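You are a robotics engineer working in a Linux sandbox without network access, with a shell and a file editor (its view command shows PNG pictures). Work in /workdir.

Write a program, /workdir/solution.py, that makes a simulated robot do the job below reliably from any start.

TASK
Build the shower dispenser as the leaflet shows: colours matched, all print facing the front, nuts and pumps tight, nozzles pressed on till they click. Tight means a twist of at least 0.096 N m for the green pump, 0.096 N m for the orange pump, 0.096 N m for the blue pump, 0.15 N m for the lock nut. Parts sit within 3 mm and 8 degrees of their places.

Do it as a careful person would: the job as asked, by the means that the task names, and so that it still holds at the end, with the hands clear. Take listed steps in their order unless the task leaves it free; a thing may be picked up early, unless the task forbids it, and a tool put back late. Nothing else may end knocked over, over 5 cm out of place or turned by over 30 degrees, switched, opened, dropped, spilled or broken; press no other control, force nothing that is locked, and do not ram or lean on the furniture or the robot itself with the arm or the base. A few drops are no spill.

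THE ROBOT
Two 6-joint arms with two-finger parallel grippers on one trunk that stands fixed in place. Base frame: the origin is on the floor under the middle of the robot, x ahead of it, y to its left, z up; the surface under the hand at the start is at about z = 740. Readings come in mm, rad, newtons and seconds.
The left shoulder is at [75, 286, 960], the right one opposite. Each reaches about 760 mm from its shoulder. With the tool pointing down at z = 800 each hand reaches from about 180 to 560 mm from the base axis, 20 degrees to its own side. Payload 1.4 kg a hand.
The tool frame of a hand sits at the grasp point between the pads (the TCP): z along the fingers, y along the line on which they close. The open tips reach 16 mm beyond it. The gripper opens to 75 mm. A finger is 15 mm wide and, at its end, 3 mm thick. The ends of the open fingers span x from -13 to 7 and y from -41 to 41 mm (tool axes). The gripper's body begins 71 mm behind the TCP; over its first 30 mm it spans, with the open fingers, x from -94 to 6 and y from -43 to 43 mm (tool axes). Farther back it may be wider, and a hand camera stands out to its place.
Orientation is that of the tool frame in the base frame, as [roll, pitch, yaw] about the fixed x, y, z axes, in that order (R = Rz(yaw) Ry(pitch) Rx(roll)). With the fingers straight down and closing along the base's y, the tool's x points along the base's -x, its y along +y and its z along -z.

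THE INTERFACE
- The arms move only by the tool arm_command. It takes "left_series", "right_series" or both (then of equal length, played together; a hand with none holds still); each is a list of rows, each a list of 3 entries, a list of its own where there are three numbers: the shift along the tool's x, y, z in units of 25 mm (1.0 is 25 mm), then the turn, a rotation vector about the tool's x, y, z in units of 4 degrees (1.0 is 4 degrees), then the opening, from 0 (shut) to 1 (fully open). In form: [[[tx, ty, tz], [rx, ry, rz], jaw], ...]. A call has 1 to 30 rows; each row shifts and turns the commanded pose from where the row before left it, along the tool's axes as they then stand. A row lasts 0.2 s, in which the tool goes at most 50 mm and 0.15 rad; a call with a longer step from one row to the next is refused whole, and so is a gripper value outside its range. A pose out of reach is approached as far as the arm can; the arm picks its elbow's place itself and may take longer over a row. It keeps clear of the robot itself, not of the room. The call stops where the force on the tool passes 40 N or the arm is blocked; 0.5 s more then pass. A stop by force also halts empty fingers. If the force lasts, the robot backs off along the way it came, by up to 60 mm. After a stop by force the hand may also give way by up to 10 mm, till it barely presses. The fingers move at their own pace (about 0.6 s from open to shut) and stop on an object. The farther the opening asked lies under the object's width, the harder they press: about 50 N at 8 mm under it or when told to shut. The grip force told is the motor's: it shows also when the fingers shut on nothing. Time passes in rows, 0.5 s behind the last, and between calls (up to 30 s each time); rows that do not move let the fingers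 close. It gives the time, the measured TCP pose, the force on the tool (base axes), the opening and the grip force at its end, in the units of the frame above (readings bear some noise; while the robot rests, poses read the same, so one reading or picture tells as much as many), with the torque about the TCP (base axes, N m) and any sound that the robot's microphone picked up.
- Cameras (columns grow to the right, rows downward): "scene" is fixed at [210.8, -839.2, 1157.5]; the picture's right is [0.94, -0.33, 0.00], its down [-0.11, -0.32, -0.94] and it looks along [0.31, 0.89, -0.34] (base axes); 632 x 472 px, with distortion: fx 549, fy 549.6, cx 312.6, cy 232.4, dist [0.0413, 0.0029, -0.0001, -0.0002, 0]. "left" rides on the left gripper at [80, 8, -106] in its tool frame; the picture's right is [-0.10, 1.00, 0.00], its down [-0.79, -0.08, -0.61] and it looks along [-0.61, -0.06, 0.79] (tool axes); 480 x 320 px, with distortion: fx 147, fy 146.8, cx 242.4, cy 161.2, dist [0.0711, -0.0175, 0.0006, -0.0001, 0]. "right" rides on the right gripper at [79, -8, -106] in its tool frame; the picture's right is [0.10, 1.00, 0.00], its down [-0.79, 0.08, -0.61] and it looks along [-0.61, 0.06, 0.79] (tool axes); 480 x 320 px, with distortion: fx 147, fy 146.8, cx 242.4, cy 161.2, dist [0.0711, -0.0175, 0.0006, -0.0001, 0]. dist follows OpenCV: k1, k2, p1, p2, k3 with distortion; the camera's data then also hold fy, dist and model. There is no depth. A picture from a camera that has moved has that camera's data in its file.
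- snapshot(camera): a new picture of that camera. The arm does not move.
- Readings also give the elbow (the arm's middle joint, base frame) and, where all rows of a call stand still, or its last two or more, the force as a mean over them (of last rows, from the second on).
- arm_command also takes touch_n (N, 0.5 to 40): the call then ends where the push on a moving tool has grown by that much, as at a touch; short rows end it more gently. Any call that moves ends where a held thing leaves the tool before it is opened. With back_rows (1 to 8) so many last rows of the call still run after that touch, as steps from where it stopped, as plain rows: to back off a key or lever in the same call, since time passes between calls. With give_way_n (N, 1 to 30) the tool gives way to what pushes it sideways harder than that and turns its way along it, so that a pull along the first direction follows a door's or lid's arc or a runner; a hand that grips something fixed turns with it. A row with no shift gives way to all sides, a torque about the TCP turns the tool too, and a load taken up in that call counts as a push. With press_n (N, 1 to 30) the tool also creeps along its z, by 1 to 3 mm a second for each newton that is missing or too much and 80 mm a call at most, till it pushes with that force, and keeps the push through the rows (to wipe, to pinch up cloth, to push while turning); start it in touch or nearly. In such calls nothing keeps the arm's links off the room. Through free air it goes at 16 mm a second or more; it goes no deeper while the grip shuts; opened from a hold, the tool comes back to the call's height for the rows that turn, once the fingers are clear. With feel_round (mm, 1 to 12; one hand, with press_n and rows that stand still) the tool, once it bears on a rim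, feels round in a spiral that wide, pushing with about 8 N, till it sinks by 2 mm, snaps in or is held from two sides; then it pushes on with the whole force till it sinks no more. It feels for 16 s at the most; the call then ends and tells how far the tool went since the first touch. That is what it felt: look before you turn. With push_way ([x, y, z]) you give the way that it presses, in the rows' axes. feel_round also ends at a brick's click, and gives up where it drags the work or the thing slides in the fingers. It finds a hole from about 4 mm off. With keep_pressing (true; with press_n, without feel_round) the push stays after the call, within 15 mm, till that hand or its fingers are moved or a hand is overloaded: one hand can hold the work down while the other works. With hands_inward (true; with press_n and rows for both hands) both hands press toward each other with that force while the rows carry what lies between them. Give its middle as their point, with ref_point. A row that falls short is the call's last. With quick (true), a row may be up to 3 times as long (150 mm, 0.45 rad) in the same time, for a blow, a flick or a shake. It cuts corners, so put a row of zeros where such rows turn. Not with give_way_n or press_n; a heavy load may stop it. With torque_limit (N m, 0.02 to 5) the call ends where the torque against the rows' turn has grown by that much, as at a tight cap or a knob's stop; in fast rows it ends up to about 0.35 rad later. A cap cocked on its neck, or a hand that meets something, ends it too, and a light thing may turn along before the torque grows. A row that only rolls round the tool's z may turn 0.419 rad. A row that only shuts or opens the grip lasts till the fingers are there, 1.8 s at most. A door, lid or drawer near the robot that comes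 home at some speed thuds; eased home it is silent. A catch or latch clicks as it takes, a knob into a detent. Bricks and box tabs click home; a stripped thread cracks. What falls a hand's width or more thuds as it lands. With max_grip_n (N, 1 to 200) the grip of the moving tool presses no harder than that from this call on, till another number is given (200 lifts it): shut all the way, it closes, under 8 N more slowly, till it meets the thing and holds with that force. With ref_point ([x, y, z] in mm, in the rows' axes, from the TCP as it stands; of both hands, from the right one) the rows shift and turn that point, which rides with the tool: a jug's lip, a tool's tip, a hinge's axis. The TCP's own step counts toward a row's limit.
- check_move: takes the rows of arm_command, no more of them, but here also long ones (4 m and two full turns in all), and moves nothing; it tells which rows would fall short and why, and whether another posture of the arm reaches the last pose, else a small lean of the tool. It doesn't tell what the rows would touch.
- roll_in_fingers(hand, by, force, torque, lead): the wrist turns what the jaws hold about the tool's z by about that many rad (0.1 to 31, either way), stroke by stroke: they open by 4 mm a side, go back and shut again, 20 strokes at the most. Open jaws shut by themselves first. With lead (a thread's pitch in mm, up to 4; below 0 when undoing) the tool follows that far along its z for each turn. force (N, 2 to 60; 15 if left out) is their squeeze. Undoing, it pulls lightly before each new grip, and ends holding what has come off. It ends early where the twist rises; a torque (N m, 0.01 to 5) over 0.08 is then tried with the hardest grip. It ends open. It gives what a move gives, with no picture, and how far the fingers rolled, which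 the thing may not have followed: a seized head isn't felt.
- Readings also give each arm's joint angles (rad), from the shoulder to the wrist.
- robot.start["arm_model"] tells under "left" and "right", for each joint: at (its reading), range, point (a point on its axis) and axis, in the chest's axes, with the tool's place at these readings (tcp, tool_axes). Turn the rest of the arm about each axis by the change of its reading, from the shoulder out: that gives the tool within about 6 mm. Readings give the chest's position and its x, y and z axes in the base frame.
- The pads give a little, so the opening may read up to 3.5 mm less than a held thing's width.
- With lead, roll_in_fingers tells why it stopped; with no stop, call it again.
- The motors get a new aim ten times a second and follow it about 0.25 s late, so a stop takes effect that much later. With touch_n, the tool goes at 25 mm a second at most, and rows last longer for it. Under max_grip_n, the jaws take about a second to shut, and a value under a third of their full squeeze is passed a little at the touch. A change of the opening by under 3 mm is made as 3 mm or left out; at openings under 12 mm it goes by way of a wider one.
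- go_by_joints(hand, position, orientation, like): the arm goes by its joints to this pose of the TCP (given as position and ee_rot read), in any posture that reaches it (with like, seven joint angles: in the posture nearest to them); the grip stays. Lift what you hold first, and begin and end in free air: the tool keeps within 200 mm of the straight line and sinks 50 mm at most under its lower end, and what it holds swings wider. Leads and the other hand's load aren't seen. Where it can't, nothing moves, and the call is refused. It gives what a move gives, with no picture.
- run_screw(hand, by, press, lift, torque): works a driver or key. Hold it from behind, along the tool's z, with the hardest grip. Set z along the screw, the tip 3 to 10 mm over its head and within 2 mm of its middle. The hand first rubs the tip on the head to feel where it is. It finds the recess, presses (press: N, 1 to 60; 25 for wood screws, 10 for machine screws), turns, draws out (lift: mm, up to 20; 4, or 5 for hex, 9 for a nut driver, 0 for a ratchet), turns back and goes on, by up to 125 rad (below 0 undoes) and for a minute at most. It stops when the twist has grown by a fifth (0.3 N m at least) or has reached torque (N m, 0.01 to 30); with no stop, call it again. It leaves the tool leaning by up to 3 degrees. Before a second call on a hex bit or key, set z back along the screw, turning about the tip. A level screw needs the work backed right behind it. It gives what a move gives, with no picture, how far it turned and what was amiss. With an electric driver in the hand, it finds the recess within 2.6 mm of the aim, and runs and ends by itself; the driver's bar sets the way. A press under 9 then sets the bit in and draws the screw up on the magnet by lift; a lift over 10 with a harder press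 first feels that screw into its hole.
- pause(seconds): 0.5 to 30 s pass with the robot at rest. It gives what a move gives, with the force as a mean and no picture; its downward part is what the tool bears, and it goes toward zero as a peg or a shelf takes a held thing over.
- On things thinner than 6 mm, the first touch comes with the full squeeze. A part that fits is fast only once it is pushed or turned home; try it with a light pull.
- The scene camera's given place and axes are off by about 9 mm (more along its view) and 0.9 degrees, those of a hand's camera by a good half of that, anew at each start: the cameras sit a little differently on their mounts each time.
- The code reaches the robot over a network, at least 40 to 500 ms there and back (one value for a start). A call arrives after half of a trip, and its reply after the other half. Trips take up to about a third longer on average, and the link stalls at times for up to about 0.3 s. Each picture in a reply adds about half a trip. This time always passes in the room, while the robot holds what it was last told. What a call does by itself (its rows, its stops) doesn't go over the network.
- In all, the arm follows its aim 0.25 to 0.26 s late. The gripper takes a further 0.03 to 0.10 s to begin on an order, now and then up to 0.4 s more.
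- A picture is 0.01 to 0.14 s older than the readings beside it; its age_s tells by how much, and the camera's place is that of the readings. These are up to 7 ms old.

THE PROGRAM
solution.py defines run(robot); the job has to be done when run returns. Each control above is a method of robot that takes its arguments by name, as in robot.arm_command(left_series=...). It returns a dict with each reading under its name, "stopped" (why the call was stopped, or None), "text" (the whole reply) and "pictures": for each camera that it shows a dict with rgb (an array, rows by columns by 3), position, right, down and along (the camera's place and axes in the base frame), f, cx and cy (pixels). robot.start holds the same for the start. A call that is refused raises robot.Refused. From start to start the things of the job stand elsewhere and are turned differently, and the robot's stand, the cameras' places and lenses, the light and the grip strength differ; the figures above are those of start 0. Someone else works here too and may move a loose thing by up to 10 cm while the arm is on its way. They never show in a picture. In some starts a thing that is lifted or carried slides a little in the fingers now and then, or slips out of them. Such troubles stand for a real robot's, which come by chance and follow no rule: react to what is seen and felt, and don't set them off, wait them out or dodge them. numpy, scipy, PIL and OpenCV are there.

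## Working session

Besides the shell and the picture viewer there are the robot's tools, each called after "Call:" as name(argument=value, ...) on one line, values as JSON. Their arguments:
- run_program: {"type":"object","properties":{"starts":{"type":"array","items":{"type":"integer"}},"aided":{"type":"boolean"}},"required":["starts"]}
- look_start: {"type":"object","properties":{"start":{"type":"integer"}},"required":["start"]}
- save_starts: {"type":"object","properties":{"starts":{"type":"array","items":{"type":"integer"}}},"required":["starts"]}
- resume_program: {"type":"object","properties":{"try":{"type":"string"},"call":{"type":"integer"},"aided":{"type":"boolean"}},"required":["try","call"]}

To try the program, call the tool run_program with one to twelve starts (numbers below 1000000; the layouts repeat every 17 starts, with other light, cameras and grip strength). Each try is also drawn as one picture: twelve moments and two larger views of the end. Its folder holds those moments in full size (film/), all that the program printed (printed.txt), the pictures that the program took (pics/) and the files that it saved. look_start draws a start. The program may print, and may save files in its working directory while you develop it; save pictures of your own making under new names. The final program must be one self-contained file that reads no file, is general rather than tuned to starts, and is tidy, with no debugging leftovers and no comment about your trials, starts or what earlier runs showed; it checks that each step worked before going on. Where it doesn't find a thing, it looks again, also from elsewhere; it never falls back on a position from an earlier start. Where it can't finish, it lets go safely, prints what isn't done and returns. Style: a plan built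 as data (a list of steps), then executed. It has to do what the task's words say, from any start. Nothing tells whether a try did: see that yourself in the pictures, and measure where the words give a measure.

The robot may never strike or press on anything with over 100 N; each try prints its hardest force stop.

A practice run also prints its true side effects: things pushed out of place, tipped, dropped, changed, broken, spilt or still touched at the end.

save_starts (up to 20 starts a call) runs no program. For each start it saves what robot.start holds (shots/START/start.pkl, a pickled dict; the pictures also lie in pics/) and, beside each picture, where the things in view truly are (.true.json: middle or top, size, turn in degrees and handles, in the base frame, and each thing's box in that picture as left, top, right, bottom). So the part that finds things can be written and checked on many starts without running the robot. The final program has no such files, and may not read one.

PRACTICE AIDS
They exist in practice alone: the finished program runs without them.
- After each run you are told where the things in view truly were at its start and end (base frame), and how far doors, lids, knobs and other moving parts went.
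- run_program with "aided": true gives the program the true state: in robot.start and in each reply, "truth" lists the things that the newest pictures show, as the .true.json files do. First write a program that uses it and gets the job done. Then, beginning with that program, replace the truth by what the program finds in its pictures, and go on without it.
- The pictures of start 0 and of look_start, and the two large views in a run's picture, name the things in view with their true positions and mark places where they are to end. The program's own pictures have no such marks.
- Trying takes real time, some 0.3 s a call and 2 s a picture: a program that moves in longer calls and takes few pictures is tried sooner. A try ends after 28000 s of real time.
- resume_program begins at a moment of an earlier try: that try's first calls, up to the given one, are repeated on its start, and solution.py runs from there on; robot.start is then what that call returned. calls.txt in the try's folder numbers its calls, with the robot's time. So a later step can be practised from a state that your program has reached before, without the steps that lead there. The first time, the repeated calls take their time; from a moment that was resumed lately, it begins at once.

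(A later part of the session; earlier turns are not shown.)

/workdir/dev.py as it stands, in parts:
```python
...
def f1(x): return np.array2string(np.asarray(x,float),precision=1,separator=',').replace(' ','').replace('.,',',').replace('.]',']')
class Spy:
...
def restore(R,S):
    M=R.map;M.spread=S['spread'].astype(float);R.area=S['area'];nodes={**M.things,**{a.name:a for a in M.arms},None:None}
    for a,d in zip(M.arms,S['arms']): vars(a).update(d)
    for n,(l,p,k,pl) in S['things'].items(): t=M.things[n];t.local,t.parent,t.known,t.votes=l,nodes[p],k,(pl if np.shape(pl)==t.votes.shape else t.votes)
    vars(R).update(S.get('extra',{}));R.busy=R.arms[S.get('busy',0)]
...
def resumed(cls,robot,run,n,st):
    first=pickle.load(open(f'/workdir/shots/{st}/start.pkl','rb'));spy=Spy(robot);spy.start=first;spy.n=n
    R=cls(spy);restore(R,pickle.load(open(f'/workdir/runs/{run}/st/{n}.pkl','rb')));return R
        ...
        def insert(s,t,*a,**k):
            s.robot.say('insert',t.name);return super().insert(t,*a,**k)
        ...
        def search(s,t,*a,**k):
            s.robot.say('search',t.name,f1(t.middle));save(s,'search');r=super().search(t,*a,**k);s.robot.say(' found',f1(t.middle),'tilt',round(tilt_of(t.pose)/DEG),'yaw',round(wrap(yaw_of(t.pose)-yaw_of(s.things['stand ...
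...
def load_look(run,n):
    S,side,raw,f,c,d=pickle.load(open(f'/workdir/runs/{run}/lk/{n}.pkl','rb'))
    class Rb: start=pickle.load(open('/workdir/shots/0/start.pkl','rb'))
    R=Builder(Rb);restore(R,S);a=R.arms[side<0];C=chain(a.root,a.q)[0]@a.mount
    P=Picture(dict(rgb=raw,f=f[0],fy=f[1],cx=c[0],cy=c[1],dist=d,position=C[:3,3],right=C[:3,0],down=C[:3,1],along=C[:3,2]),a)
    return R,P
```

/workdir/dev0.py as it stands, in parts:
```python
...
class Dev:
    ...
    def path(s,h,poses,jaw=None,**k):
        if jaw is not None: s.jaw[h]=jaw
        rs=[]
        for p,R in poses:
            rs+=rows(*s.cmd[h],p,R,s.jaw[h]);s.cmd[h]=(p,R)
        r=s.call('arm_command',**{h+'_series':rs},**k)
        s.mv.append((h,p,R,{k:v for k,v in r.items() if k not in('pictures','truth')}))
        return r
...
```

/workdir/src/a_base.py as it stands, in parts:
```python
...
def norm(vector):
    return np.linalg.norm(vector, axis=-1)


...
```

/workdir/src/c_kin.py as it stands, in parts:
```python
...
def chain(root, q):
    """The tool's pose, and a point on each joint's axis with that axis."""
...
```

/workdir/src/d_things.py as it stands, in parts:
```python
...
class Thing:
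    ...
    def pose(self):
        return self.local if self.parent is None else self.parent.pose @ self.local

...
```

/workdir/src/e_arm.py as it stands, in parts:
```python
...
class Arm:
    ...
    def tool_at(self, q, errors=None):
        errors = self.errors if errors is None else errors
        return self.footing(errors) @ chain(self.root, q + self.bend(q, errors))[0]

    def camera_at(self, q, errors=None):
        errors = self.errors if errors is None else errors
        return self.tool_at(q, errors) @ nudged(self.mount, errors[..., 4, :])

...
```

```bash
cd /workdir && sed -n '/^\[97|/,/^\[101|/p;/^\[114|/,/^\[118|/p;/^\[131|/,/^\[136|/p' runs/029_start1037/log.txt | cut -c1-260; cat > /tmp/a.py <<'E'
import sys; sys.path.insert(0,'/workdir')
from dev import *
for n in (97,114,131):
    R,P=load_look('029_start1037',n);a=R.arms[0]
    print(n,f1(a.q/DEG),f1(a.pose[:3,3]));t,p,ax=chain(a.root,a.q);print(f1(p).replace('\n',''), 'cam',f1(a.camera_at(a.q)[:3,3]))
for n in (100,117):
    S=pickle.load(open(f'runs/029_start1037/st/{n}.pkl','rb'));restore(R,S);a=R.arms[0]
    print(n,f1(a.q/DEG),f1(a.aim/DEG),f1(a.pose[:3,3]),f1(a.tool_at(a.aim)[:3,3]))
E
python3 /tmp/a.py
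```

```text
[97|218]  look l gfla:.76 true[-371,-213,65]y-78t0 err[0.6,-0.5,1.1] bad stand
[99|225]  ease miss [-7.8,61.7,42.4] [4.7,6.1,12.4] lag [-152.2,-52.9,240.4,-208.3,-128,-69.1]
[100|229]  ease miss [-8.7,60.8,41.8] [4.5,6.4,12.5] lag [-152.2,-54.5,239.3,-211.5,-127.2,-71.1]
[100|229] TROUBLE green flask the fingers did not get round the green flask ['attempt', 'set_in', 'bring', 'fetch', 'take', 'take', 'close_on']
[100|229] == state 100 trouble
[100|229] STEP green flask
[100|229] search green flask [271.4,370.3,804.9]
[100|229] == state 100 search
[102|232]  look l bad gnam
[104|238]  look l bad
[106|242]  look l bad onam
[108|249]  look l bad
[110|252]  look l bad
[112|255]  look l bad bfla
[112|255]  found [270.2,371.2,805.1] tilt 0 yaw -78 [1,0,0,0] true[-371,-213,65]y-78t0 err[-0.5,-1.5,1.2]
[112|255] take green flask left [270.2,371.2,740.1] head -33 pitch 35 w 22.9
[114|264]  look l gfla:.82 true[-371,-213,65]y-78t0 err[-0.3,-1.5,1.3] bad gpum onoz
[114|264]  look l gfla:.82 true[-371,-213,65]y-78t0 err[-0.3,-1.5,1.3] bad gpum onoz
[116|271]  ease miss [-7.2,59.4,44.1] [4.5,6.1,12.5] lag [-124.9,-33.5,240.6,-211.3,-149.2,-64.1]
[116|271]  ease miss [-7.2,59.4,44.1] [4.5,6.1,12.5] lag [-124.9,-33.5,240.6,-211.3,-149.2,-64.1]
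[117|275]  ease miss [-6,60.1,45] [4.7,5.9,12.6] lag [-123,-32.5,242.6,-207.7,-150.7,-66.6]
[117|275]  ease miss [-6,60.1,45] [4.7,5.9,12.6] lag [-123,-32.5,242.6,-207.7,-150.7,-66.6]
[117|275] TROUBLE green flask the fingers did not get round the green flask ['attempt', 'set_in', 'bring', 'fetch', 'take', 'take', 'close_on']
[117|275] TROUBLE green flask the fingers did not get round the green flask ['attempt', 'set_in', 'bring', 'fetch', 'take', 'take', 'close_on']
[117|275] == state 117 trouble
[117|275] == state 117 trouble
[117|275] STEP green flask
[117|275] STEP green flask
[117|275] search green flask [270.3,371.1,805]
[117|275] search green flask [270.3,371.1,805]
[117|275] == state 117 search
[117|275] == state 117 search
[119|278]  look l bad
[119|278]  look l bad
[121|285]  look l bad
[121|285]  look l bad
[123|288]  look l bad onam
[123|288]  look l bad onam
[125|295]  look l bad
[125|295]  look l bad
[127|298]  look l bad
[127|298]  look l bad
[129|301]  look l bad bfla
[129|301]  look l bad bfla
[129|301]  found [270,371.2,805] tilt 0 yaw -78 [1,0,0,0] true[-371,-213,65]y-78t0 err[-0.4,-1.7,1.2]
[129|301]  found [270,371.2,805] tilt 0 yaw -78 [1,0,0,0] true[-371,-213,65]y-78t0 err[-0.4,-1.7,1.2]
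[129|301] take green flask left [270,371.2,740] head -93 pitch 15 w 22.9
[129|301] take green flask left [270,371.2,740] head -93 pitch 15 w 22.9
[131|312]  look l gfla:.73 true[-371,-213,65]y-78t0 err[0.9,-2.1,1.2] bad stand
[131|312]  look l gfla:.73 true[-371,-213,65]y-78t0 err[0.9,-2.1,1.2] bad stand
[131|312]  look l gfla:.73 true[-371,-213,65]y-78t0 err[0.9,-2.1,1.2] bad stand
[133|314]  ease miss [-7,91.4,122.8] [7.6,8.8,21.5] lag [-227.8,-110.1,601.3,-545.2,-166.9,-175.8]
[133|314]  ease miss [-7,91.4,122.8] [7.6,8.8,21.5] lag [-227.8,-110.1,601.3,-545.2,-166.9,-175.8]
[133|314]  ease miss [-7,91.4,122.8] [7.6,8.8,21.5] lag [-227.8,-110.1,601.3,-545.2,-166.9,-175.8]
[136|322]  ease miss [-0,0.7,0.3] [0.1,0.1,0] lag [-1.4,-1.4,2.5,-2.3,-2.1,1]
[136|322]  ease miss [-0,0.7,0.3] [0.1,0.1,0] lag [-1.4,-1.4,2.5,-2.3,-2.1,1]
[136|322]  ease miss [-0,0.7,0.3] [0.1,0.1,0] lag [-1.4,-1.4,2.5,-2.3,-2.1,1]
[137|323]  grip [0] -> 22.4 50.1
[137|323]  grip [0] -> 22.4 50.1
[139|325]  look l gfla:.69 true[-371,-214,110]y-78t0 err[1.8,-2.2,-0.1] bad gpum opum gnoz
[139|325]  look l gfla:.69 true[-371,-214,110]y-78t0 err[1.8,-2.2,-0.1] bad gpum opum gnoz
[141|332]  look l stand:.79 gfla:.63 true[-59,8,116]y0t1 err[0.5,1.7,-1.2] bad snut
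[141|332]  look l stand:.79 gfla:.63 true[-59,8,116]y0t1 err[0.5,1.7,-1.2] bad snut
[141|332] insert green flask
[141|332] insert green flask
[142|336]  ease miss [-1.5,-0.6,-0.3] [0.2,0.1,-0.2] lag [3.3,-1.5,-6.6,-1.7,-2,1.4]
[142|336]  ease miss [-1.5,-0.6,-0.3] [0.2,0.1,-0.2] lag [3.3,-1.5,-6.6,-1.7,-2,1.4]
[143|336]  look l stand:.78 gfla:.56 true[-62,6,101]y0t0 err[0.4,0.7,-1.1] bad bpum bar snut
[143|336]  look l stand:.78 gfla:.56 true[-62,6,101]y0t0 err[0.4,0.7,-1.1] bad bpum bar snut
[144|340]  ease miss [-0,0.5,-0.1] [-0.2,0,0.1] lag [-0,1.2,-11.6,3.1,1.8,1.1]
[144|340]  ease miss [-0,0.5,-0.1] [-0.2,0,0.1] lag [-0,1.2,-11.6,3.1,1.8,1.1]
[145|340]  look l stand:.77 gfla:.54 true[-63,7,102]y0t0 err[0.7,0.7,-1.8] bad snut
[145|340]  look l stand:.77 gfla:.54 true[-63,7,102]y0t0 err[0.7,0.7,-1.8] bad snut
[146|343]  ease miss [1.5,-0.9,2.2] [-0.3,-0.2,-0.1] lag [-0.3,-2,2.5,-2.3,4.4,2]
[146|343]  ease miss [1.5,-0.9,2.2] [-0.3,-0.2,-0.1] lag [-0.3,-2,2.5,-2.3,4.4,2]
[147|343]  look l stand:.75 gfla:.54 true[-62,9,88]y0t1 err[0.9,1.1,-1.1] bad bar snut
[147|343]  look l stand:.75 gfla:.54 true[-62,9,88]y0t1 err[0.9,1.1,-1.1] bad bar snut
[147|343]  feel_in True [0,0,0] -3.5
[147|343]  feel_in True [0,0,0] -3.5
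[148|347]  ease miss [-0.7,0.2,2] [0.1,0.2,0.1] lag [1,-0.9,0.3,-11,0.4,-0.5]
[148|347]  ease miss [-0.7,0.2,2] [0.1,0.2,0.1] lag [1,-0.9,0.3,-11,0.4,-0.5]
[150|349]  grip [31.2] -> 31.4 0.0
[150|349]  grip [31.2] -> 31.4 0.0
[152|351]  look l stand:.79 gfla:.54 true[-62,8,71]y0t0 err[0,0.1,-0.4] bad snut
[152|351]  look l stand:.79 gfla:.54 true[-62,8,71]y0t0 err[0,0.1,-0.4] bad snut
[152|351] == state 152 done green flask
[152|351] == state 152 done green flask
[152|351] STEP orange flask
[152|351] STEP orange flask
[152|351] take orange flask left [556.6,231,740.1] head 22 pitch 25 w 22.9
[152|351] take orange flask left [556.6,231,740.1] head 22 pitch 25 w 22.9
[154|355]  look l ofla:.87 true[-231,73,65]y175t0 err[-2.3,-1.7,0.1] bad
[154|355]  look l ofla:.87 true[-231,73,65]y175t0 err[-2.3,-1.7,0.1] bad
[155|359]  ease miss [0.3,-0.1,0.5] [-0.1,-0.4,-0] lag [0.1,5.3,-8.4,10,-0,0.3]
[155|359]  ease miss [0.3,-0.1,0.5] [-0.1,-0.4,-0] lag [0.1,5.3,-8.4,10,-0,0.3]
[156|360]  grip [0] -> 22.7 50.1
[156|360]  grip [0] -> 22.7 50.1
[158|361]  look l ofla:.89 true[-232,71,106]y175t0 err[-0.6,-0.4,-0.2] bad
[158|361]  look l ofla:.89 true[-232,71,106]y175t0 err[-0.6,-0.4,-0.2] bad
[158|361] set_down orange flask [270.7,187.8,740] -30 0
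[158|361] set_down orange flask [270.7,187.8,740] -30 0
[160|368]  look l ofla:.76 true[-189,-213,90]y60t1 err[1.4,-1.1,1.6] bad opum
[160|368]  look l ofla:.76 true[-189,-213,90]y60t1 err[1.4,-1.1,1.6] bad opum
[161|372]  ease miss [2.2,-2.3,2.9] [-0.3,-0.6,-0.2] lag [5.3,3.1,5.6,-1.1,-1.8,-1.4]
[161|372]  ease miss [2.2,-2.3,2.9] [-0.3,-0.6,-0.2] lag [5.3,3.1,5.6,-1.1,-1.8,-1.4]
[163|375]  grip [31.7] -> 31.8 0.0
[163|375]  grip [31.7] -> 31.8 0.0
[165|377]  look l ofla:.80 true[-186,-208,65]y60t0 err[1.1,-1.6,1.1] bad gpum
[165|377]  look l ofla:.80 true[-186,-208,65]y60t0 err[1.1,-1.6,1.1] bad gpum
[165|377] take orange flask left [274.8,185.4,740] head 14 pitch 25 w 22.9
[165|377] take orange flask left [274.8,185.4,740] head 14 pitch 25 w 22.9
[167|382]  look l ofla:.75 true[-186,-208,65]y60t0 err[0.2,-1,1.2] bad snut
[167|382]  look l ofla:.75 true[-186,-208,65]y60t0 err[0.2,-1,1.2] bad snut
[168|385]  ease miss [-0,-0.7,1.1] [-0.1,-0,-0.2] lag [1,2.9,2.6,-2.7,2.7,2.6]
[168|385]  ease miss [-0,-0.7,1.1] [-0.1,-0,-0.2] lag [1,2.9,2.6,-2.7,2.7,2.6]
[169|386]  grip [0] -> 22.6 50.0
[169|386]  grip [0] -> 22.6 50.0
[171|388]  look l ofla:.73 true[-185,-208,111]y60t1 err[-0.2,0.1,1.7] bad opum bpum snut
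[171|388]  look l ofla:.73 true[-185,-208,111]y60t1 err[-0.2,0.1,1.7] bad opum bpum snut
[173|393]  look l stand:.84 gfla:.55 ofla:.64 true[2,8,114]y0t1 err[0.6,1.1,-0.3] bad bpum snut
[173|393]  look l stand:.84 gfla:.55 ofla:.64 true[2,8,114]y0t1 err[0.6,1.1,-0.3] bad bpum snut
[173|393] insert orange flask
[173|393] insert orange flask
[174|396]  ease miss [0.2,-0.3,-0.1] [-0.1,0.2,-0.2] lag [-1.2,-7.6,4.2,-8.3,4.4,2.9]
[174|396]  ease miss [0.2,-0.3,-0.1] [-0.1,0.2,-0.2] lag [-1.2,-7.6,4.2,-8.3,4.4,2.9]
[175|396]  look l stand:.80 gfla:.48 ofla:.63 true[0,8,100]y0t0 err[0.7,0.2,-0.1] bad snut
[175|396]  look l stand:.80 gfla:.48 ofla:.63 true[0,8,100]y0t0 err[0.7,0.2,-0.1] bad snut
[176|400]  ease miss [4.1,-3.8,5.8] [-0.7,-1.2,-0.1] lag [1,-3.6,14.1,3,1.5,1.2]
[176|400]  ease miss [4.1,-3.8,5.8] [-0.7,-1.2,-0.1] lag [1,-3.6,14.1,3,1.5,1.2]
[177|407]  grope 25 at [-1.6,5.8,17.8] miss [-1.6,-2.2,-6.1] [-0.4,0.4,-0.3]
[177|407]  grope 25 at [-1.6,5.8,17.8] miss [-1.6,-2.2,-6.1] [-0.4,0.4,-0.3]
[178|407]  look l stand:.77 gfla:.49 ofla:.56 true[-1,8,83]y0t1 err[-0.1,-0.3,0.1] bad snut
[178|407]  look l stand:.77 gfla:.49 ofla:.56 true[-1,8,83]y0t1 err[-0.1,-0.3,0.1] bad snut
[178|407]  feel_in True [0,0,0] -7.3
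[178|407]  feel_in True [0,0,0] -7.3
[179|411]  ease miss [0.8,-0.4,4.1] [-0.3,-0.3,-0] lag [-1.5,1,3.6,-7.6,3.9,2]
[179|411]  ease miss [0.8,-0.4,4.1] [-0.3,-0.3,-0] lag [-1.5,1,3.6,-7.6,3.9,2]
[181|414]  grip [31.4] -> 31.4 0.1
[181|414]  grip [31.4] -> 31.4 0.1
[183|416]  look l stand:.81 gfla:.60 ofla:.70 true[0,9,71]y0t0 err[0.3,-0.6,0] bad bpum snut
[183|416]  look l stand:.81 gfla:.60 ofla:.70 true[0,9,71]y0t0 err[0.3,-0.6,0] bad bpum snut
[183|416] == state 183 done orange flask
[183|416] == state 183 done orange flask
[183|416] STEP blue flask
[183|416] STEP blue flask
[183|416] take blue flask left [298.6,279.2,740.5] head 77 pitch 35 w 22.9
[183|416] take blue flask left [298.6,279.2,740.5] head 77 pitch 35 w 22.9
[185|421]  look l bfla:.97 true[-279,-185,65]y152t0 err[-0.2,-0.5,2.5] bad
[185|421]  look l bfla:.97 true[-279,-185,65]y152t0 err[-0.2,-0.5,2.5] bad
[186|425]  ease miss [-0.3,-1.4,0.6] [-0.3,-0.2,-0.2] lag [3.8,6.3,-2.3,1.3,3.5,-0.9]
[186|425]  ease miss [-0.3,-1.4,0.6] [-0.3,-0.2,-0.2] lag [3.8,6.3,-2.3,1.3,3.5,-0.9]
[187|426]  grip [0] -> 22.4 50.1
[187|426]  grip [0] -> 22.4 50.1
[189|427]  look l bfla:.93 true[-280,-184,110]y152t0 err[-0.2,-1,2.9] bad
[189|427]  look l bfla:.93 true[-280,-184,110]y152t0 err[-0.2,-1,2.9] bad
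[191|435]  look l stand:.95 ofla:.84 bfla:.84 true[66,11,117]y0t3 err[-0.7,-0.3,-0.1] bad bpum
[191|435]  look l stand:.95 ofla:.84 bfla:.84 true[66,11,117]y0t3 err[-0.7,-0.3,-0.1] bad bpum
[191|435] insert blue flask
[191|435] insert blue flask
[192|438]  ease miss [-0.9,0.4,1.6] [0.2,-0.1,0.2] lag [1.7,1.9,-6.3,-6.9,-7.5,-2.8]
[192|438]  ease miss [-0.9,0.4,1.6] [0.2,-0.1,0.2] lag [1.7,1.9,-6.3,-6.9,-7.5,-2.8]
[193|438]  look l stand:.94 ofla:.76 bfla:.69 true[61,8,102]y0t2 err[0.4,0.2,-0] bad gpum bpum
[193|438]  look l stand:.94 ofla:.76 bfla:.69 true[61,8,102]y0t2 err[0.4,0.2,-0] bad gpum bpum
[194|442]  ease miss [0.7,1.9,2.2] [0.1,-0,0.1] lag [-2.1,2.9,-1.7,-13.4,-6.8,-0.1]
[194|442]  ease miss [0.7,1.9,2.2] [0.1,-0,0.1] lag [-2.1,2.9,-1.7,-13.4,-6.8,-0.1]
[195|442]  look l stand:.98 ofla:.86 bfla:.55 true[61,8,86]y0t2 err[-0.1,0.6,-0.3] bad bpum
[195|442]  look l stand:.98 ofla:.86 bfla:.55 true[61,8,86]y0t2 err[-0.1,0.6,-0.3] bad bpum
[195|442]  feel_in True [0,0,0] -4.7
[195|442]  feel_in True [0,0,0] -4.7
[196|446]  ease miss [-0.6,0.1,3.9] [-0,0.1,-0.1] lag [0.9,3.3,4.2,-20,-3.6,0.1]
[196|446]  ease miss [-0.6,0.1,3.9] [-0,0.1,-0.1] lag [0.9,3.3,4.2,-20,-3.6,0.1]
[198|448]  grip [31.4] -> 31.4 0.1
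[198|448]  grip [31.4] -> 31.4 0.1
[200|450]  look l stand:.96 ofla:.87 bfla:.78 true[62,9,71]y0t0 err[0.2,-0.3,0.1] bad
[200|450]  look l stand:.96 ofla:.87 bfla:.78 true[62,9,71]y0t0 err[0.2,-0.3,0.1] bad
[200|450] == state 200 done blue flask
[200|450] == state 200 done blue flask
[200|450] STEP green nameplate
[200|450] STEP green nameplate
[200|450] inspect green nameplate [0.1,0,0,-0.1]
[200|450] inspect green nameplate [0.1,0,0,-0.1]
[202|454]  look l gnam:.94 true[-158,-85,18]y0t0 err[-0.4,-0.7,0.9] bad bfla
[202|454]  look l gnam:.94 true[-158,-85,18]y0t0 err[-0.4,-0.7,0.9] bad bfla
[204|460]  look l gnam:.96 true[-158,-85,18]y0t0 err[0.1,-0.5,0.8] bad gpum onoz
[204|460]  look l gnam:.96 true[-158,-85,18]y0t0 err[0.1,-0.5,0.8] bad gpum onoz
[204|460]  inspected [0.8,0,0,-0.7]
[204|460]  inspected [0.8,0,0,-0.7]
[204|460] take green nameplate left [398.4,157.8,743.8] head 0 pitch 50 w 49.2
[204|460] take green nameplate left [398.4,157.8,743.8] head 0 pitch 50 w 49.2
[206|467]  look l gnam:.96 true[-158,-85,18]y0t0 err[-0.1,-0.9,0.6] bad bfla snut
[206|467]  look l gnam:.96 true[-158,-85,18]y0t0 err[-0.1,-0.9,0.6] bad bfla snut
[207|470]  ease miss [1.1,-0.1,1] [-0.1,-0.2,-0.2] lag [-2.5,1.6,0.4,3.5,3.4,4.7]
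[207|470]  ease miss [1.1,-0.1,1] [-0.1,-0.2,-0.2] lag [-2.5,1.6,0.4,3.5,3.4,4.7]
[208|472]  grip [0] -> 48.8 50.1
[208|472]  grip [0] -> 48.8 50.1
[210|474]  look l gnam:.88 true[-158,-85,63]y0t0 err[-0.4,-0.3,0.5] bad bfla
[210|474]  look l gnam:.88 true[-158,-85,63]y0t0 err[-0.4,-0.3,0.5] bad bfla
[212|477]  look l stand:.62 gfla:.92 ofla:.80 bfla:.68 gnam:.68 true[-61,-31,49]y0t1 err[0.1,-1.4,0.1] bad
[212|477]  look l stand:.62 gfla:.92 ofla:.80 bfla:.68 gnam:.68 true[-61,-31,49]y0t1 err[0.1,-1.4,0.1] bad
[212|477] slot_in green nameplate
[212|477] slot_in green nameplate
[213|481]  ease miss [-1.3,0.6,-1.9] [0.3,0.1,-0.2] lag [1.4,-2.8,-4.5,5,-0.7,4.4]
[213|481]  ease miss [-1.3,0.6,-1.9] [0.3,0.1,-0.2] lag [1.4,-2.8,-4.5,5,-0.7,4.4]
[214|481]  look l stand:.60 gfla:.81 ofla:.85 bfla:.50 gnam:.58 true[-61,-36,37]y0t8 err[0.1,-0.9,-0.2] bad snut
[214|481]  look l stand:.60 gfla:.81 ofla:.85 bfla:.50 gnam:.58 true[-61,-36,37]y0t8 err[0.1,-0.9,-0.2] bad snut
[215|484]  ease miss [-0.5,0.5,-0.8] [0.1,0.4,0.1] lag [0.1,-2.2,-0.2,-5.9,0.6,-0.5]
[215|484]  ease miss [-0.5,0.5,-0.8] [0.1,0.4,0.1] lag [0.1,-2.2,-0.2,-5.9,0.6,-0.5]
[216|484]  look l stand:.63 gfla:.84 ofla:.78 bfla:.69 gnam:.51 true[-61,-35,39]y0t8 err[0.5,-1.6,-1] bad
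[216|484]  look l stand:.63 gfla:.84 ofla:.78 bfla:.69 gnam:.51 true[-61,-35,39]y0t8 err[0.5,-1.6,-1] bad
[217|491]  grope 17 at [-59.4,-34.3,11.8] miss [-1.1,-3.3,-0.7] [-0.6,0.3,-0.3]
[217|491]  grope 17 at [-59.4,-34.3,11.8] miss [-1.1,-3.3,-0.7] [-0.6,0.3,-0.3]
[218|496]  grope 15 at [-62.2,-35.6,9.7] miss [-0.2,-1.2,-0.3] [-0.3,-0.2,-0.1]
[218|496]  grope 15 at [-62.2,-35.6,9.7] miss [-0.2,-1.2,-0.3] [-0.3,-0.2,-0.1]
[219|498]  ease miss [0.6,-0.7,3.1] [-0.3,-0.2,-0.2] lag [-0.5,6.8,-3.9,-0.4,4,2.6]
[219|498]  ease miss [0.6,-0.7,3.1] [-0.3,-0.2,-0.2] lag [-0.5,6.8,-3.9,-0.4,4,2.6]
[221|501]  grip [57.8] -> 57.8 0.0
[221|501]  grip [57.8] -> 57.8 0.0
[223|502]  look l stand:.58 gfla:.93 gnam:.85 ofla:.90 bfla:.73 true[62,9,71]y0t0 err[1,-0.8,-0.1] bad snut
[223|502]  look l stand:.58 gfla:.93 gnam:.85 ofla:.90 bfla:.73 true[62,9,71]y0t0 err[1,-0.8,-0.1] bad snut
[223|502] == state 223 done green nameplate
[223|502] == state 223 done green nameplate
[223|502] STEP orange nameplate
[223|502] STEP orange nameplate
[223|502] take orange nameplate left [398,308,743.7] head 0 pitch 45 w 49.2
[223|502] take orange nameplate left [398,308,743.7] head 0 pitch 45 w 49.2
[225|506]  look l onam:.95 true[-308,-85,18]y0t0 err[-0.1,-1.5,0.2] bad ofla
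[225|506]  look l onam:.95 true[-308,-85,18]y0t0 err[-0.1,-1.5,0.2] bad ofla
[226|510]  ease miss [0.4,-0.4,1.9] [0.1,-0.3,-0.1] lag [2.6,8.4,-1.2,-2.1,-2.4,0.4]
< truncated lines 229-1675 >
...m:.93 bfla:.94 bpum:.90 onoz:.64 true[1,-5,165]y2t3 err[0.3,0.2,-0] bad
[727|1712]  feel_in True [0,0,0] -3.6
[727|1712]  feel_in True [0,0,0] -3.6
[728|1714] !! arm_command None ['stops so far: 2, the hardest at 40 N']
[728|1714] !! arm_command None ['stops so far: 2, the hardest at 40 N']
[729|1715] !! arm_command None ['stops so far: 2, the hardest at 40 N']
[729|1715] !! arm_command None ['stops so far: 2, the hardest at 40 N']
[730|1716] !! arm_command None ['heard: snap', 'stops so far: 2, the hardest at 40 N']
[730|1716] !! arm_command None ['heard: snap', 'stops so far: 2, the hardest at 40 N']
[731|1718] !! arm_command None ['stops so far: 2, the hardest at 40 N']
[731|1718] !! arm_command None ['stops so far: 2, the hardest at 40 N']
[731|1718]  press True soft 6.6 calls 4 [1.1,1.4,-6.3] [0,-0.3,-0.1] [0.4,0.4,15.3]
[731|1718]  press True soft 6.6 calls 4 [1.1,1.4,-6.3] [0,-0.3,-0.1] [0.4,0.4,15.3]
[732|1719] !! arm_command None ['stops so far: 2, the hardest at 40 N']
[732|1719] !! arm_command None ['stops so far: 2, the hardest at 40 N']
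[733|1720] !! arm_command None ['stops so far: 2, the hardest at 40 N']
[733|1720] !! arm_command None ['stops so far: 2, the hardest at 40 N']
[733|1720]  grip [29.8] -> 29.8 0.2
[733|1720]  grip [29.8] -> 29.8 0.2
[734|1722] !! arm_command None ['stops so far: 2, the hardest at 40 N']
[734|1722] !! arm_command None ['stops so far: 2, the hardest at 40 N']
[735|1722]  look r stand:.88 bar:.81 fnut:.57 snut:.80 gfla:.60 gnam:.87 gpum:.82 gnoz:.69 ofla:.00 opum:.92 onoz:.62 bfla:.86 bpum:.95 true[62,8,91]y37t0 err[0.3,0.3,1.7] bad
[735|1722]  look r stand:.88 bar:.81 fnut:.57 snut:.80 gfla:.60 gnam:.87 gpum:.82 gnoz:.69 ofla:.00 opum:.92 onoz:.62 bfla:.86 bpum:.95 true[62,8,91]y37t0 err[0.3,0.3,1.7] bad
[735|1722] == state 735 done orange nozzle
[735|1722] == state 735 done orange nozzle
[735|1722] STEP blue nozzle
[735|1722] STEP blue nozzle
[735|1722] take blue nozzle right [474.5,-182.2,740] head -22 pitch 20 w 21.2
[735|1722] take blue nozzle right [474.5,-182.2,740] head -22 pitch 20 w 21.2
[736|1727] !! arm_command None ['stops so far: 2, the hardest at 40 N']
[736|1727] !! arm_command None ['stops so far: 2, the hardest at 40 N']
[737|1727]  look r bnoz:.00 true[147,45,9]y153t0 err[41.7,-44.4,0.7] bad bar snut
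[737|1727]  look r bnoz:.00 true[147,45,9]y153t0 err[41.7,-44.4,0.7] bad bar snut
[737|1727] search blue nozzle [483.9,-189.3,748.9]
[737|1727] search blue nozzle [483.9,-189.3,748.9]
[737|1727] == state 737 search
[737|1727] == state 737 search
[738|1733] !! arm_command None ['stops so far: 2, the hardest at 40 N']
[738|1733] !! arm_command None ['stops so far: 2, the hardest at 40 N']
[739|1733]  look r bad gpum opum onam
[739|1733]  look r bad gpum opum onam
[740|1740] !! arm_command None ['stops so far: 2, the hardest at 40 N']
[740|1740] !! arm_command None ['stops so far: 2, the hardest at 40 N']
[741|1740]  look r bad bfla rack snut
[741|1740]  look r bad bfla rack snut
[742|1742] !! arm_command None ['stops so far: 2, the hardest at 40 N']
[742|1742] !! arm_command None ['stops so far: 2, the hardest at 40 N']
[743|1742]  look r bad rack bnoz snut
[743|1742]  look r bad rack bnoz snut
[743|1742]  found [528.4,-148.8,748.4] tilt 1 yaw 150 [0] true[147,45,9]y153t0 err[1,0.2,-0.2]
[743|1742]  found [528.4,-148.8,748.4] tilt 1 yaw 150 [0] true[147,45,9]y153t0 err[1,0.2,-0.2]
[743|1742] take blue nozzle right [518,-142.8,739.8] head -30 pitch 1 w 21.2
[743|1742] take blue nozzle right [518,-142.8,739.8] head -30 pitch 1 w 21.2
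[744|1754] !! arm_command None ['stops so far: 2, the hardest at 40 N']
[744|1754] !! arm_command None ['stops so far: 2, the hardest at 40 N']
[745|1754]  look r bnoz:.74 true[147,45,9]y153t0 err[0,-0.1,-0.1] bad bfla snut
[745|1754]  look r bnoz:.74 true[147,45,9]y153t0 err[0,-0.1,-0.1] bad bfla snut
[746|1756] !! arm_command None ['stops so far: 2, the hardest at 40 N']
[746|1756] !! arm_command None ['stops so far: 2, the hardest at 40 N']
[747|1759] !! arm_command None ['stops so far: 2, the hardest at 40 N']
[747|1759] !! arm_command None ['stops so far: 2, the hardest at 40 N']
[747|1759]  ease miss [-1,-0.5,1.9] [0,0.1,-0] lag [0.8,7.7,-7.8,-0.9,-1.2,-0.5]
[747|1759]  ease miss [-1,-0.5,1.9] [0,0.1,-0] lag [0.8,7.7,-7.8,-0.9,-1.2,-0.5]
[748|1760] !! arm_command None ['stops so far: 2, the hardest at 40 N']
[748|1760] !! arm_command None ['stops so far: 2, the hardest at 40 N']
[748|1760]  grip [0] -> 21.0 50.2
[748|1760]  grip [0] -> 21.0 50.2
[749|1761] !! arm_command None ['stops so far: 2, the hardest at 40 N']
[749|1761] !! arm_command None ['stops so far: 2, the hardest at 40 N']
[750|1761]  look r bnoz:.60 true[148,44,50]y153t0 err[-0.1,-0.2,0] bad bfla snut
[750|1761]  look r bnoz:.60 true[148,44,50]y153t0 err[-0.1,-0.2,0] bad bfla snut
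[750|1761] set_down blue nozzle [360.7,-274,740] 180 0
[750|1761] set_down blue nozzle [360.7,-274,740] 180 0
[751|1769] !! arm_command None ['stops so far: 2, the hardest at 40 N']
[751|1769] !! arm_command None ['stops so far: 2, the hardest at 40 N']
[752|1769]  look r bnoz:.71 true[258,-126,33]y-89t2 err[1.2,0.3,-0] bad snut
[752|1769]  look r bnoz:.71 true[258,-126,33]y-89t2 err[1.2,0.3,-0] bad snut
[753|1773] !! arm_command None ['stops so far: 2, the hardest at 40 N']
[753|1773] !! arm_command None ['stops so far: 2, the hardest at 40 N']
[753|1773]  ease miss [-2.2,-0.3,3.1] [-0.4,0.3,-0.2] lag [-3.5,12,-1.7,-14.9,5.8,6.1]
[753|1773]  ease miss [-2.2,-0.3,3.1] [-0.4,0.3,-0.2] lag [-3.5,12,-1.7,-14.9,5.8,6.1]
[754|1774] !! arm_command None ['stops so far: 2, the hardest at 40 N']
[754|1774] !! arm_command None ['stops so far: 2, the hardest at 40 N']
[755|1775] !! arm_command None ['stops so far: 2, the hardest at 40 N']
[755|1775] !! arm_command None ['stops so far: 2, the hardest at 40 N']
[755|1775]  grip [30] -> 29.9 0.1
[755|1775]  grip [30] -> 29.9 0.1
[756|1777] !! arm_command None ['stops so far: 2, the hardest at 40 N']
[756|1777] !! arm_command None ['stops so far: 2, the hardest at 40 N']
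[757|1777]  look r bnoz:.87 true[259,-124,9]y-93t0 err[0.7,-0.8,1.8] bad
[757|1777]  look r bnoz:.87 true[259,-124,9]y-93t0 err[0.7,-0.8,1.8] bad
[757|1777] take blue nozzle right [358.7,-272.1,740] head -61 pitch 20 w 21.2
[757|1777] take blue nozzle right [358.7,-272.1,740] head -61 pitch 20 w 21.2
[758|1783] !! arm_command None ['stops so far: 2, the hardest at 40 N']
[758|1783] !! arm_command None ['stops so far: 2, the hardest at 40 N']
[759|1783]  look r bnoz:.85 true[259,-124,9]y-93t0 err[0.8,-0.5,1.8] bad
[759|1783]  look r bnoz:.85 true[259,-124,9]y-93t0 err[0.8,-0.5,1.8] bad
[760|1786] !! arm_command None ['stops so far: 2, the hardest at 40 N']
[760|1786] !! arm_command None ['stops so far: 2, the hardest at 40 N']
[760|1786]  ease miss [0.9,0.1,1.7] [0,-0.3,-0.3] lag [-0.1,6.1,0.9,-3.5,1,5.2]
[760|1786]  ease miss [0.9,0.1,1.7] [0,-0.3,-0.3] lag [-0.1,6.1,0.9,-3.5,1,5.2]
[761|1788] !! arm_command None ['stops so far: 2, the hardest at 40 N']
[761|1788] !! arm_command None ['stops so far: 2, the hardest at 40 N']
[761|1788]  grip [0] -> 20.8 49.6
[761|1788]  grip [0] -> 20.8 49.6
[762|1789] !! arm_command None ['stops so far: 2, the hardest at 40 N']
[762|1789] !! arm_command None ['stops so far: 2, the hardest at 40 N']
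[763|1789]  look r bnoz:.68 true[259,-127,52]y-93t1 err[1,0.5,1.2] bad
[763|1789]  look r bnoz:.68 true[259,-127,52]y-93t1 err[1,0.5,1.2] bad
[764|1794] !! arm_command None ['stops so far: 2, the hardest at 40 N']
[764|1794] !! arm_command None ['stops so far: 2, the hardest at 40 N']
[765|1794]  look r stand:.85 bar:.91 snut:.58 gfla:.00 gnam:.76 gpum:.87 gnoz:.65 ofla:.00 onam:.88 opum:.99 onoz:.84 bfla:.58 bnam:.96 bpum:.84 bnoz:.68 true[64,-3,192]y-4t2 err[0.8,1.9,0.1] bad
[765|1794]  look r stand:.85 bar:.91 snut:.58 gfla:.00 gnam:.76 gpum:.87 gnoz:.65 ofla:.00 onam:.88 opum:.99 onoz:.84 bfla:.58 bnam:.96 bpum:.84 bnoz:.68 true[64,-3,192]y-4t2 err[0.8,1.9,0.1] bad
[765|1794] insert blue nozzle
[765|1794] insert blue nozzle
[766|1798] !! arm_command None ['stops so far: 2, the hardest at 40 N']
[766|1798] !! arm_command None ['stops so far: 2, the hardest at 40 N']
[766|1798]  ease miss [-0.7,-1,-0.7] [-0.2,0.3,-0.1] lag [1,-0.9,-0.5,-3.9,0.3,0.4]
[766|1798]  ease miss [-0.7,-1,-0.7] [-0.2,0.3,-0.1] lag [1,-0.9,-0.5,-3.9,0.3,0.4]
[767|1798]  look r stand:.80 bar:.87 snut:.57 gfla:.00 gnam:.76 gpum:.95 gnoz:.71 ofla:.00 onam:.87 opum:.96 onoz:.64 bfla:.61 bnam:.93 bpum:.98 bnoz:.73 true[62,-6,177]y-4t1 err[0.6,1.4,1] bad
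[767|1798]  look r stand:.80 bar:.87 snut:.57 gfla:.00 gnam:.76 gpum:.95 gnoz:.71 ofla:.00 onam:.87 opum:.96 onoz:.64 bfla:.61 bnam:.93 bpum:.98 bnoz:.73 true[62,-6,177]y-4t1 err[0.6,1.4,1] bad
[768|1802] !! arm_command None ['stops so far: 2, the hardest at 40 N']
[768|1802] !! arm_command None ['stops so far: 2, the hardest at 40 N']
[768|1802]  ease miss [-0.7,0.6,-1.8] [0,0.2,-0.2] lag [-0.7,-1.7,-5.2,1.2,-0.1,5.4]
[768|1802]  ease miss [-0.7,0.6,-1.8] [0,0.2,-0.2] lag [-0.7,-1.7,-5.2,1.2,-0.1,5.4]
[769|1802]  look r stand:.82 bar:.88 snut:.48 gfla:.00 gnam:.76 gpum:.83 gnoz:.70 ofla:.00 onam:.92 opum:.96 onoz:.60 bfla:.59 bnam:.96 bpum:.98 bnoz:.73 true[61,-6,176]y-4t1 err[0.7,1.6,0.5] bad
[769|1802]  look r stand:.82 bar:.88 snut:.48 gfla:.00 gnam:.76 gpum:.83 gnoz:.70 ofla:.00 onam:.92 opum:.96 onoz:.60 bfla:.59 bnam:.96 bpum:.98 bnoz:.73 true[61,-6,176]y-4t1 err[0.7,1.6,0.5] bad
[770|1806] !! arm_command None ['stops so far: 2, the hardest at 40 N']
[770|1806] !! arm_command None ['stops so far: 2, the hardest at 40 N']
[770|1806]  ease miss [0.4,0.1,-0.2] [0.1,-0,0.1] lag [0.7,-1.3,-4.1,2.4,-2.4,1.1]
[770|1806]  ease miss [0.4,0.1,-0.2] [0.1,-0,0.1] lag [0.7,-1.3,-4.1,2.4,-2.4,1.1]
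[771|1806]  look r stand:.85 bar:.86 snut:.55 gfla:.00 gnam:.80 gpum:.89 gnoz:.82 ofla:.00 onam:.92 opum:.95 onoz:.83 bfla:.53 bnam:.96 bpum:.97 bnoz:.71 true[61,-4,178]y-4t2 err[0.5,1.4,0.9] bad
[771|1806]  look r stand:.85 bar:.86 snut:.55 gfla:.00 gnam:.80 gpum:.89 gnoz:.82 ofla:.00 onam:.92 opum:.95 onoz:.83 bfla:.53 bnam:.96 bpum:.97 bnoz:.71 true[61,-4,178]y-4t2 err[0.5,1.4,0.9] bad
[772|1810] !! arm_command None ['stops so far: 2, the hardest at 40 N']
[772|1810] !! arm_command None ['stops so far: 2, the hardest at 40 N']
[772|1810]  ease miss [-1,0.1,-0.2] [-0.1,0.3,0.1] lag [-0.6,-4.1,1,-6.6,-2.8,0.9]
[772|1810]  ease miss [-1,0.1,-0.2] [-0.1,0.3,0.1] lag [-0.6,-4.1,1,-6.6,-2.8,0.9]
[773|1812] !! arm_command None ['stops so far: 2, the hardest at 40 N']
[773|1812] !! arm_command None ['stops so far: 2, the hardest at 40 N']
[773|1812]  grope 1 at [0.8,0.5,130.3] miss [-1.7,-2,-2.2] [-0.6,0.3,0]
[773|1812]  grope 1 at [0.8,0.5,130.3] miss [-1.7,-2,-2.2] [-0.6,0.3,0]
[774|1819] !! arm_command None ['stops so far: 2, the hardest at 40 N']
[774|1819] !! arm_command None ['stops so far: 2, the hardest at 40 N']
[774|1819]  grope 25 at [0.4,-1.7,130.4] miss [0.4,-1.7,-2.1] [-0.6,-0.3,-0.1]
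[774|1819]  grope 25 at [0.4,-1.7,130.4] miss [0.4,-1.7,-2.1] [-0.6,-0.3,-0.1]
[775|1826] !! arm_command None ['stops so far: 2, the hardest at 40 N']
[775|1826] !! arm_command None ['stops so far: 2, the hardest at 40 N']
[775|1826]  grope 25 at [0.4,-2.8,129.8] miss [0.4,-2.8,-2.7] [-0.5,-0.4,-0]
[775|1826]  grope 25 at [0.4,-2.8,129.8] miss [0.4,-2.8,-2.7] [-0.5,-0.4,-0]
[776|1826]  look r stand:.81 bar:.87 snut:.56 gfla:.00 gnam:.80 gpum:.78 gnoz:.74 ofla:.00 onam:.92 opum:.99 onoz:.69 bfla:.56 bnam:.96 bpum:.88 bnoz:.70 true[62,-7,164]y-4t3 err[0.4,1.6,1.4] bad
[776|1826]  look r stand:.81 bar:.87 snut:.56 gfla:.00 gnam:.80 gpum:.78 gnoz:.74 ofla:.00 onam:.92 opum:.99 onoz:.69 bfla:.56 bnam:.96 bpum:.88 bnoz:.70 true[62,-7,164]y-4t3 err[0.4,1.6,1.4] bad
[776|1826]  feel_in True [0,0,0] -3.5
[776|1826]  feel_in True [0,0,0] -3.5
[777|1828] !! arm_command None ['stops so far: 2, the hardest at 40 N']
[777|1828] !! arm_command None ['stops so far: 2, the hardest at 40 N']
[778|1829] !! arm_command None ['stops so far: 2, the hardest at 40 N']
[778|1829] !! arm_command None ['stops so far: 2, the hardest at 40 N']
[779|1830] !! arm_command None ['stops so far: 2, the hardest at 40 N']
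[779|1830] !! arm_command None ['stops so far: 2, the hardest at 40 N']
[780|1831] !! arm_command None ['stops so far: 2, the hardest at 40 N']
[780|1831] !! arm_command None ['stops so far: 2, the hardest at 40 N']
[781|1832] !! arm_command None ['heard: snap', 'stops so far: 2, the hardest at 40 N']
[781|1832] !! arm_command None ['heard: snap', 'stops so far: 2, the hardest at 40 N']
[782|1834] !! arm_command None ['stops so far: 2, the hardest at 40 N']
[782|1834] !! arm_command None ['stops so far: 2, the hardest at 40 N']
[782|1834]  press True soft 4.1 calls 6 [3.3,0.7,-7.7] [-0.1,-0.4,-0.1] [-4.1,-0.7,24.4]
[782|1834]  press True soft 4.1 calls 6 [3.3,0.7,-7.7] [-0.1,-0.4,-0.1] [-4.1,-0.7,24.4]
[783|1835] !! arm_command None ['stops so far: 2, the hardest at 40 N']
[783|1835] !! arm_command None ['stops so far: 2, the hardest at 40 N']
[784|1836] !! arm_command None ['stops so far: 2, the hardest at 40 N']
[784|1836] !! arm_command None ['stops so far: 2, the hardest at 40 N']
[784|1836]  grip [29.8] -> 29.8 0.0
[784|1836]  grip [29.8] -> 29.8 0.0
[785|1838] !! arm_command None ['stops so far: 2, the hardest at 40 N']
[785|1838] !! arm_command None ['stops so far: 2, the hardest at 40 N']
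[786|1838]  look r stand:.83 bar:.91 snut:.62 gfla:.00 gnam:.80 gpum:.89 gnoz:.69 ofla:.00 onam:.87 opum:.99 onoz:.90 bfla:.46 bnam:.96 bpum:.98 bnoz:.85 true[61,-3,157]y-4t4 err[1.2,-0.2,1.9] bad
[786|1838]  look r stand:.83 bar:.91 snut:.62 gfla:.00 gnam:.80 gpum:.89 gnoz:.69 ofla:.00 onam:.87 opum:.99 onoz:.90 bfla:.46 bnam:.96 bpum:.98 bnoz:.85 true[61,-3,157]y-4t4 err[1.2,-0.2,1.9] bad
[786|1838] == state 786 done blue nozzle
[786|1838] == state 786 done blue nozzle
[787|1843] !! arm_command None ['stops so far: 2, the hardest at 40 N']
[787|1843] !! arm_command None ['stops so far: 2, the hardest at 40 N']
[787|1843] END cpu 240.368578802 pics 238
[787|1843] END cpu 240.368578802 pics 238
97 [33.9,-4.4,23.1,-18.2,-17.2,-82.6] [265.4,431.8,952.6]
[[60,299.8,960],[76.6,311,960],[59.9,299.8,1223.2],[268.4,440,1201.4],[267.8,439.6,1127.4],[267.8,439.6,1127.4]] cam [204.9,528.5,1026.9]
114 [38.8,-17.1,35.1,-34.4,-21.5,-55.7] [261.8,430.4,952.4]
[[60,299.8,960],[75.6,312.3,960],[15.2,263.7,1212.3],[211.1,421.4,1193.7],[227.4,434.5,1122.7],[227.4,434.5,1122.7]] cam [150.3,483.7,1007.3]
131 [26.9,-0.6,20.2,-10.9,-7,-105.9] [267.9,431.7,953.1]
[[60,299.8,960],[77.8,308.8,960],[75.3,307.6,1224],[299.2,420.9,1198.4],[289.3,415.9,1125.2],[289.3,415.9,1125.2]] cam [271.2,535.3,1039.8]
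100 [35.2,-3.2,32.5,-28.8,-16.9,-83.3] [26.5,-6.3,46.2,-40.9,-24.2,-87.4] [260.3,435.2,907.1] [269,374.4,865.3]
117 [40.7,-14.9,43.3,-44.1,-22.4,-57.3] [33.6,-16.8,57.2,-56,-31.1,-61.1] [259.3,434.6,910.1] [265.3,374.5,865.1]
```

```bash
cd /workdir && cat > /tmp/a.py <<'E'
import sys; sys.path.insert(0,'/workdir')
from dev import *
import glob
np.set_printoptions(linewidth=200)
for run in sorted(glob.glob('runs/029*')):
    out=[]
    for f in sorted(glob.glob(run+'/lk/*.pkl'),key=lambda f:int(f.split('/')[-1][:-4])):
        S=pickle.load(open(f,'rb'))[0]
        for k,a in enumerate(S['arms']):
            t=chain(a['root'],np.array([a['aim'],a['q']]))[0];d=norm(t[0,:3,3]-t[1,:3,3])
            if d>22: out.append((S['n'],'lr'[k],round(d)))
    print(run,out[:14],len(out))
run='runs/029_start1037'
for n in (88,91,93,95,97):
    S=pickle.load(open(f'{run}/lk/{n}.pkl','rb'))[0];a=S['arms'][0]
    print(n,f1(a['q']/DEG),f1(a['aim']/DEG),f1(chain(a['root'],a['q'])[0][:3,3]),f1(chain(a['root'],a['aim'])[0][:3,3]))
E
python3 /tmp/a.py; grep '^\[\(8[0-9]\|9[0-7]\)|.*!!' runs/029_start1037/log.txt | cut -c1-200
```

```text
runs/029_start1037 [(91, 'l', 72), (93, 'l', 97), (95, 'l', 96), (97, 'l', 73), (102, 'l', 80), (104, 'l', 75), (106, 'l', 73), (108, 'l', 89), (110, 'l', 93), (112, 'l', 89), (114, 'l', 72), (119, 'l', 80), (121, 'l', 75), (123, 'l', 72)] 19
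runs/029_start1039 [] 0
runs/029_start1041 [] 0
runs/029_start1043 [(326, 'l', 28), (328, 'l', 49), (330, 'l', 76), (412, 'l', 29), (414, 'l', 49), (416, 'l', 75)] 6
runs/029_start1044 [(111, 'l', 72), (113, 'l', 91), (115, 'l', 221)] 3
runs/029_start1045 [(769, 'l', 113)] 1
runs/029_start1046 [] 0
runs/029_start1047 [(173, 'l', 31), (175, 'l', 52), (177, 'l', 77), (190, 'l', 30), (192, 'l', 50), (194, 'l', 75)] 6
runs/029_start1048 [(211, 'l', 27), (213, 'l', 47), (215, 'l', 72)] 3
runs/029_start1050 [(243, 'r', 31), (245, 'r', 52), (247, 'r', 76)] 3
runs/029_start1052 [] 0
runs/029_start1053 [(284, 'l', 32), (286, 'l', 50), (288, 'l', 73), (303, 'l', 34), (305, 'l', 53), (307, 'l', 77)] 6
88 [46,-7.1,13,-20.5,0.2,-0.2] [46,-7.4,13.1,-20.4,0.1,-0.3] [236.8,483.7,1013] [236.2,483,1013.8]
91 [20.8,-28.7,51.9,-49.3,-18.5,-0.3] [11.5,-36.9,66.8,-60.4,-26.2,-0.2] [269.7,323.1,922.5] [250.2,263.6,886.3]
93 [17.8,31.1,1.8,-27.8,6.2,-63.2] [5.2,27.2,14.8,-41,0.8,-64.1] [379.2,462.1,870.6] [394.3,372.3,836.1]
95 [42.1,37.7,-8.2,-16.6,10.1,-25.2] [31.5,36.2,5.9,-30.9,3.1,-28.1] [275.4,558.7,881] [311.7,488.7,826.5]
97 [33.9,-4.4,23.1,-18.2,-17.2,-82.6] [26.5,-10.1,38.6,-28.8,-24.4,-88.5] [265.8,429.4,955.7] [267.4,371.2,911.9]
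```

```bash
cd /workdir && cat > /tmp/a.py <<'E'
import re,glob,collections,numpy as np
D=collections.defaultdict(lambda:([],[]))
for f in sorted(glob.glob('runs/02[789]*/log.txt')):
    for l in open(f):
        m=re.search(r'look [lr] (\w+):(-?[\d.]+) true\[([-\d,]+)\]y(-?\d+)t(\d+) err\[([^\]]*)\] bad',l)
        if not m: continue
        q=float(m[2]);z=int(m[3].split(',')[2]);e=np.linalg.norm(eval(m[6]))
        k=m[1][1:] if m[1] not in('bar','stand') else m[1]
        lim={'fla':70,'nam':21,'bar':16,'nut':12,'pum':82,'noz':12}.get(k,0)
        if q>0 and z<lim: D[k][e>5].append(q)
for k,(g,b) in D.items(): print(k,len(g),np.percentile(g,[0,1,3,10,50]).round(2),'wrong',sorted(b))
E
python3 /tmp/a.py
```

```text
Traceback (most recent call last):
  File "/tmp/a.py", line 10, in <module>
    if q>0 and z<lim: D[k][e>5].append(q)
                      ~~~~^^^^^
TypeError: tuple indices must be integers or slices, not numpy.bool
```

```bash
cd /workdir && sed -i 's/D\[k\]\[e>5\]/D[k][int(e>5)]/' /tmp/a.py && python3 /tmp/a.py
```

```text
fla 17 [0.6  0.62 0.66 0.74 0.8 ] wrong [0.62, 0.64, 0.85]
nam 57 [0.58 0.64 0.69 0.71 0.94] wrong [0.45, 0.47, 0.49, 0.49, 0.51, 0.54, 0.71, 0.85, 0.94]
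bar 5 [0.65 0.65 0.66 0.67 0.81] wrong []
nut 4 [0.55 0.55 0.55 0.56 0.64] wrong []
pum 7 [0.71 0.71 0.72 0.75 0.8 ] wrong []
noz 15 [0.67 0.67 0.68 0.72 0.85] wrong []
```

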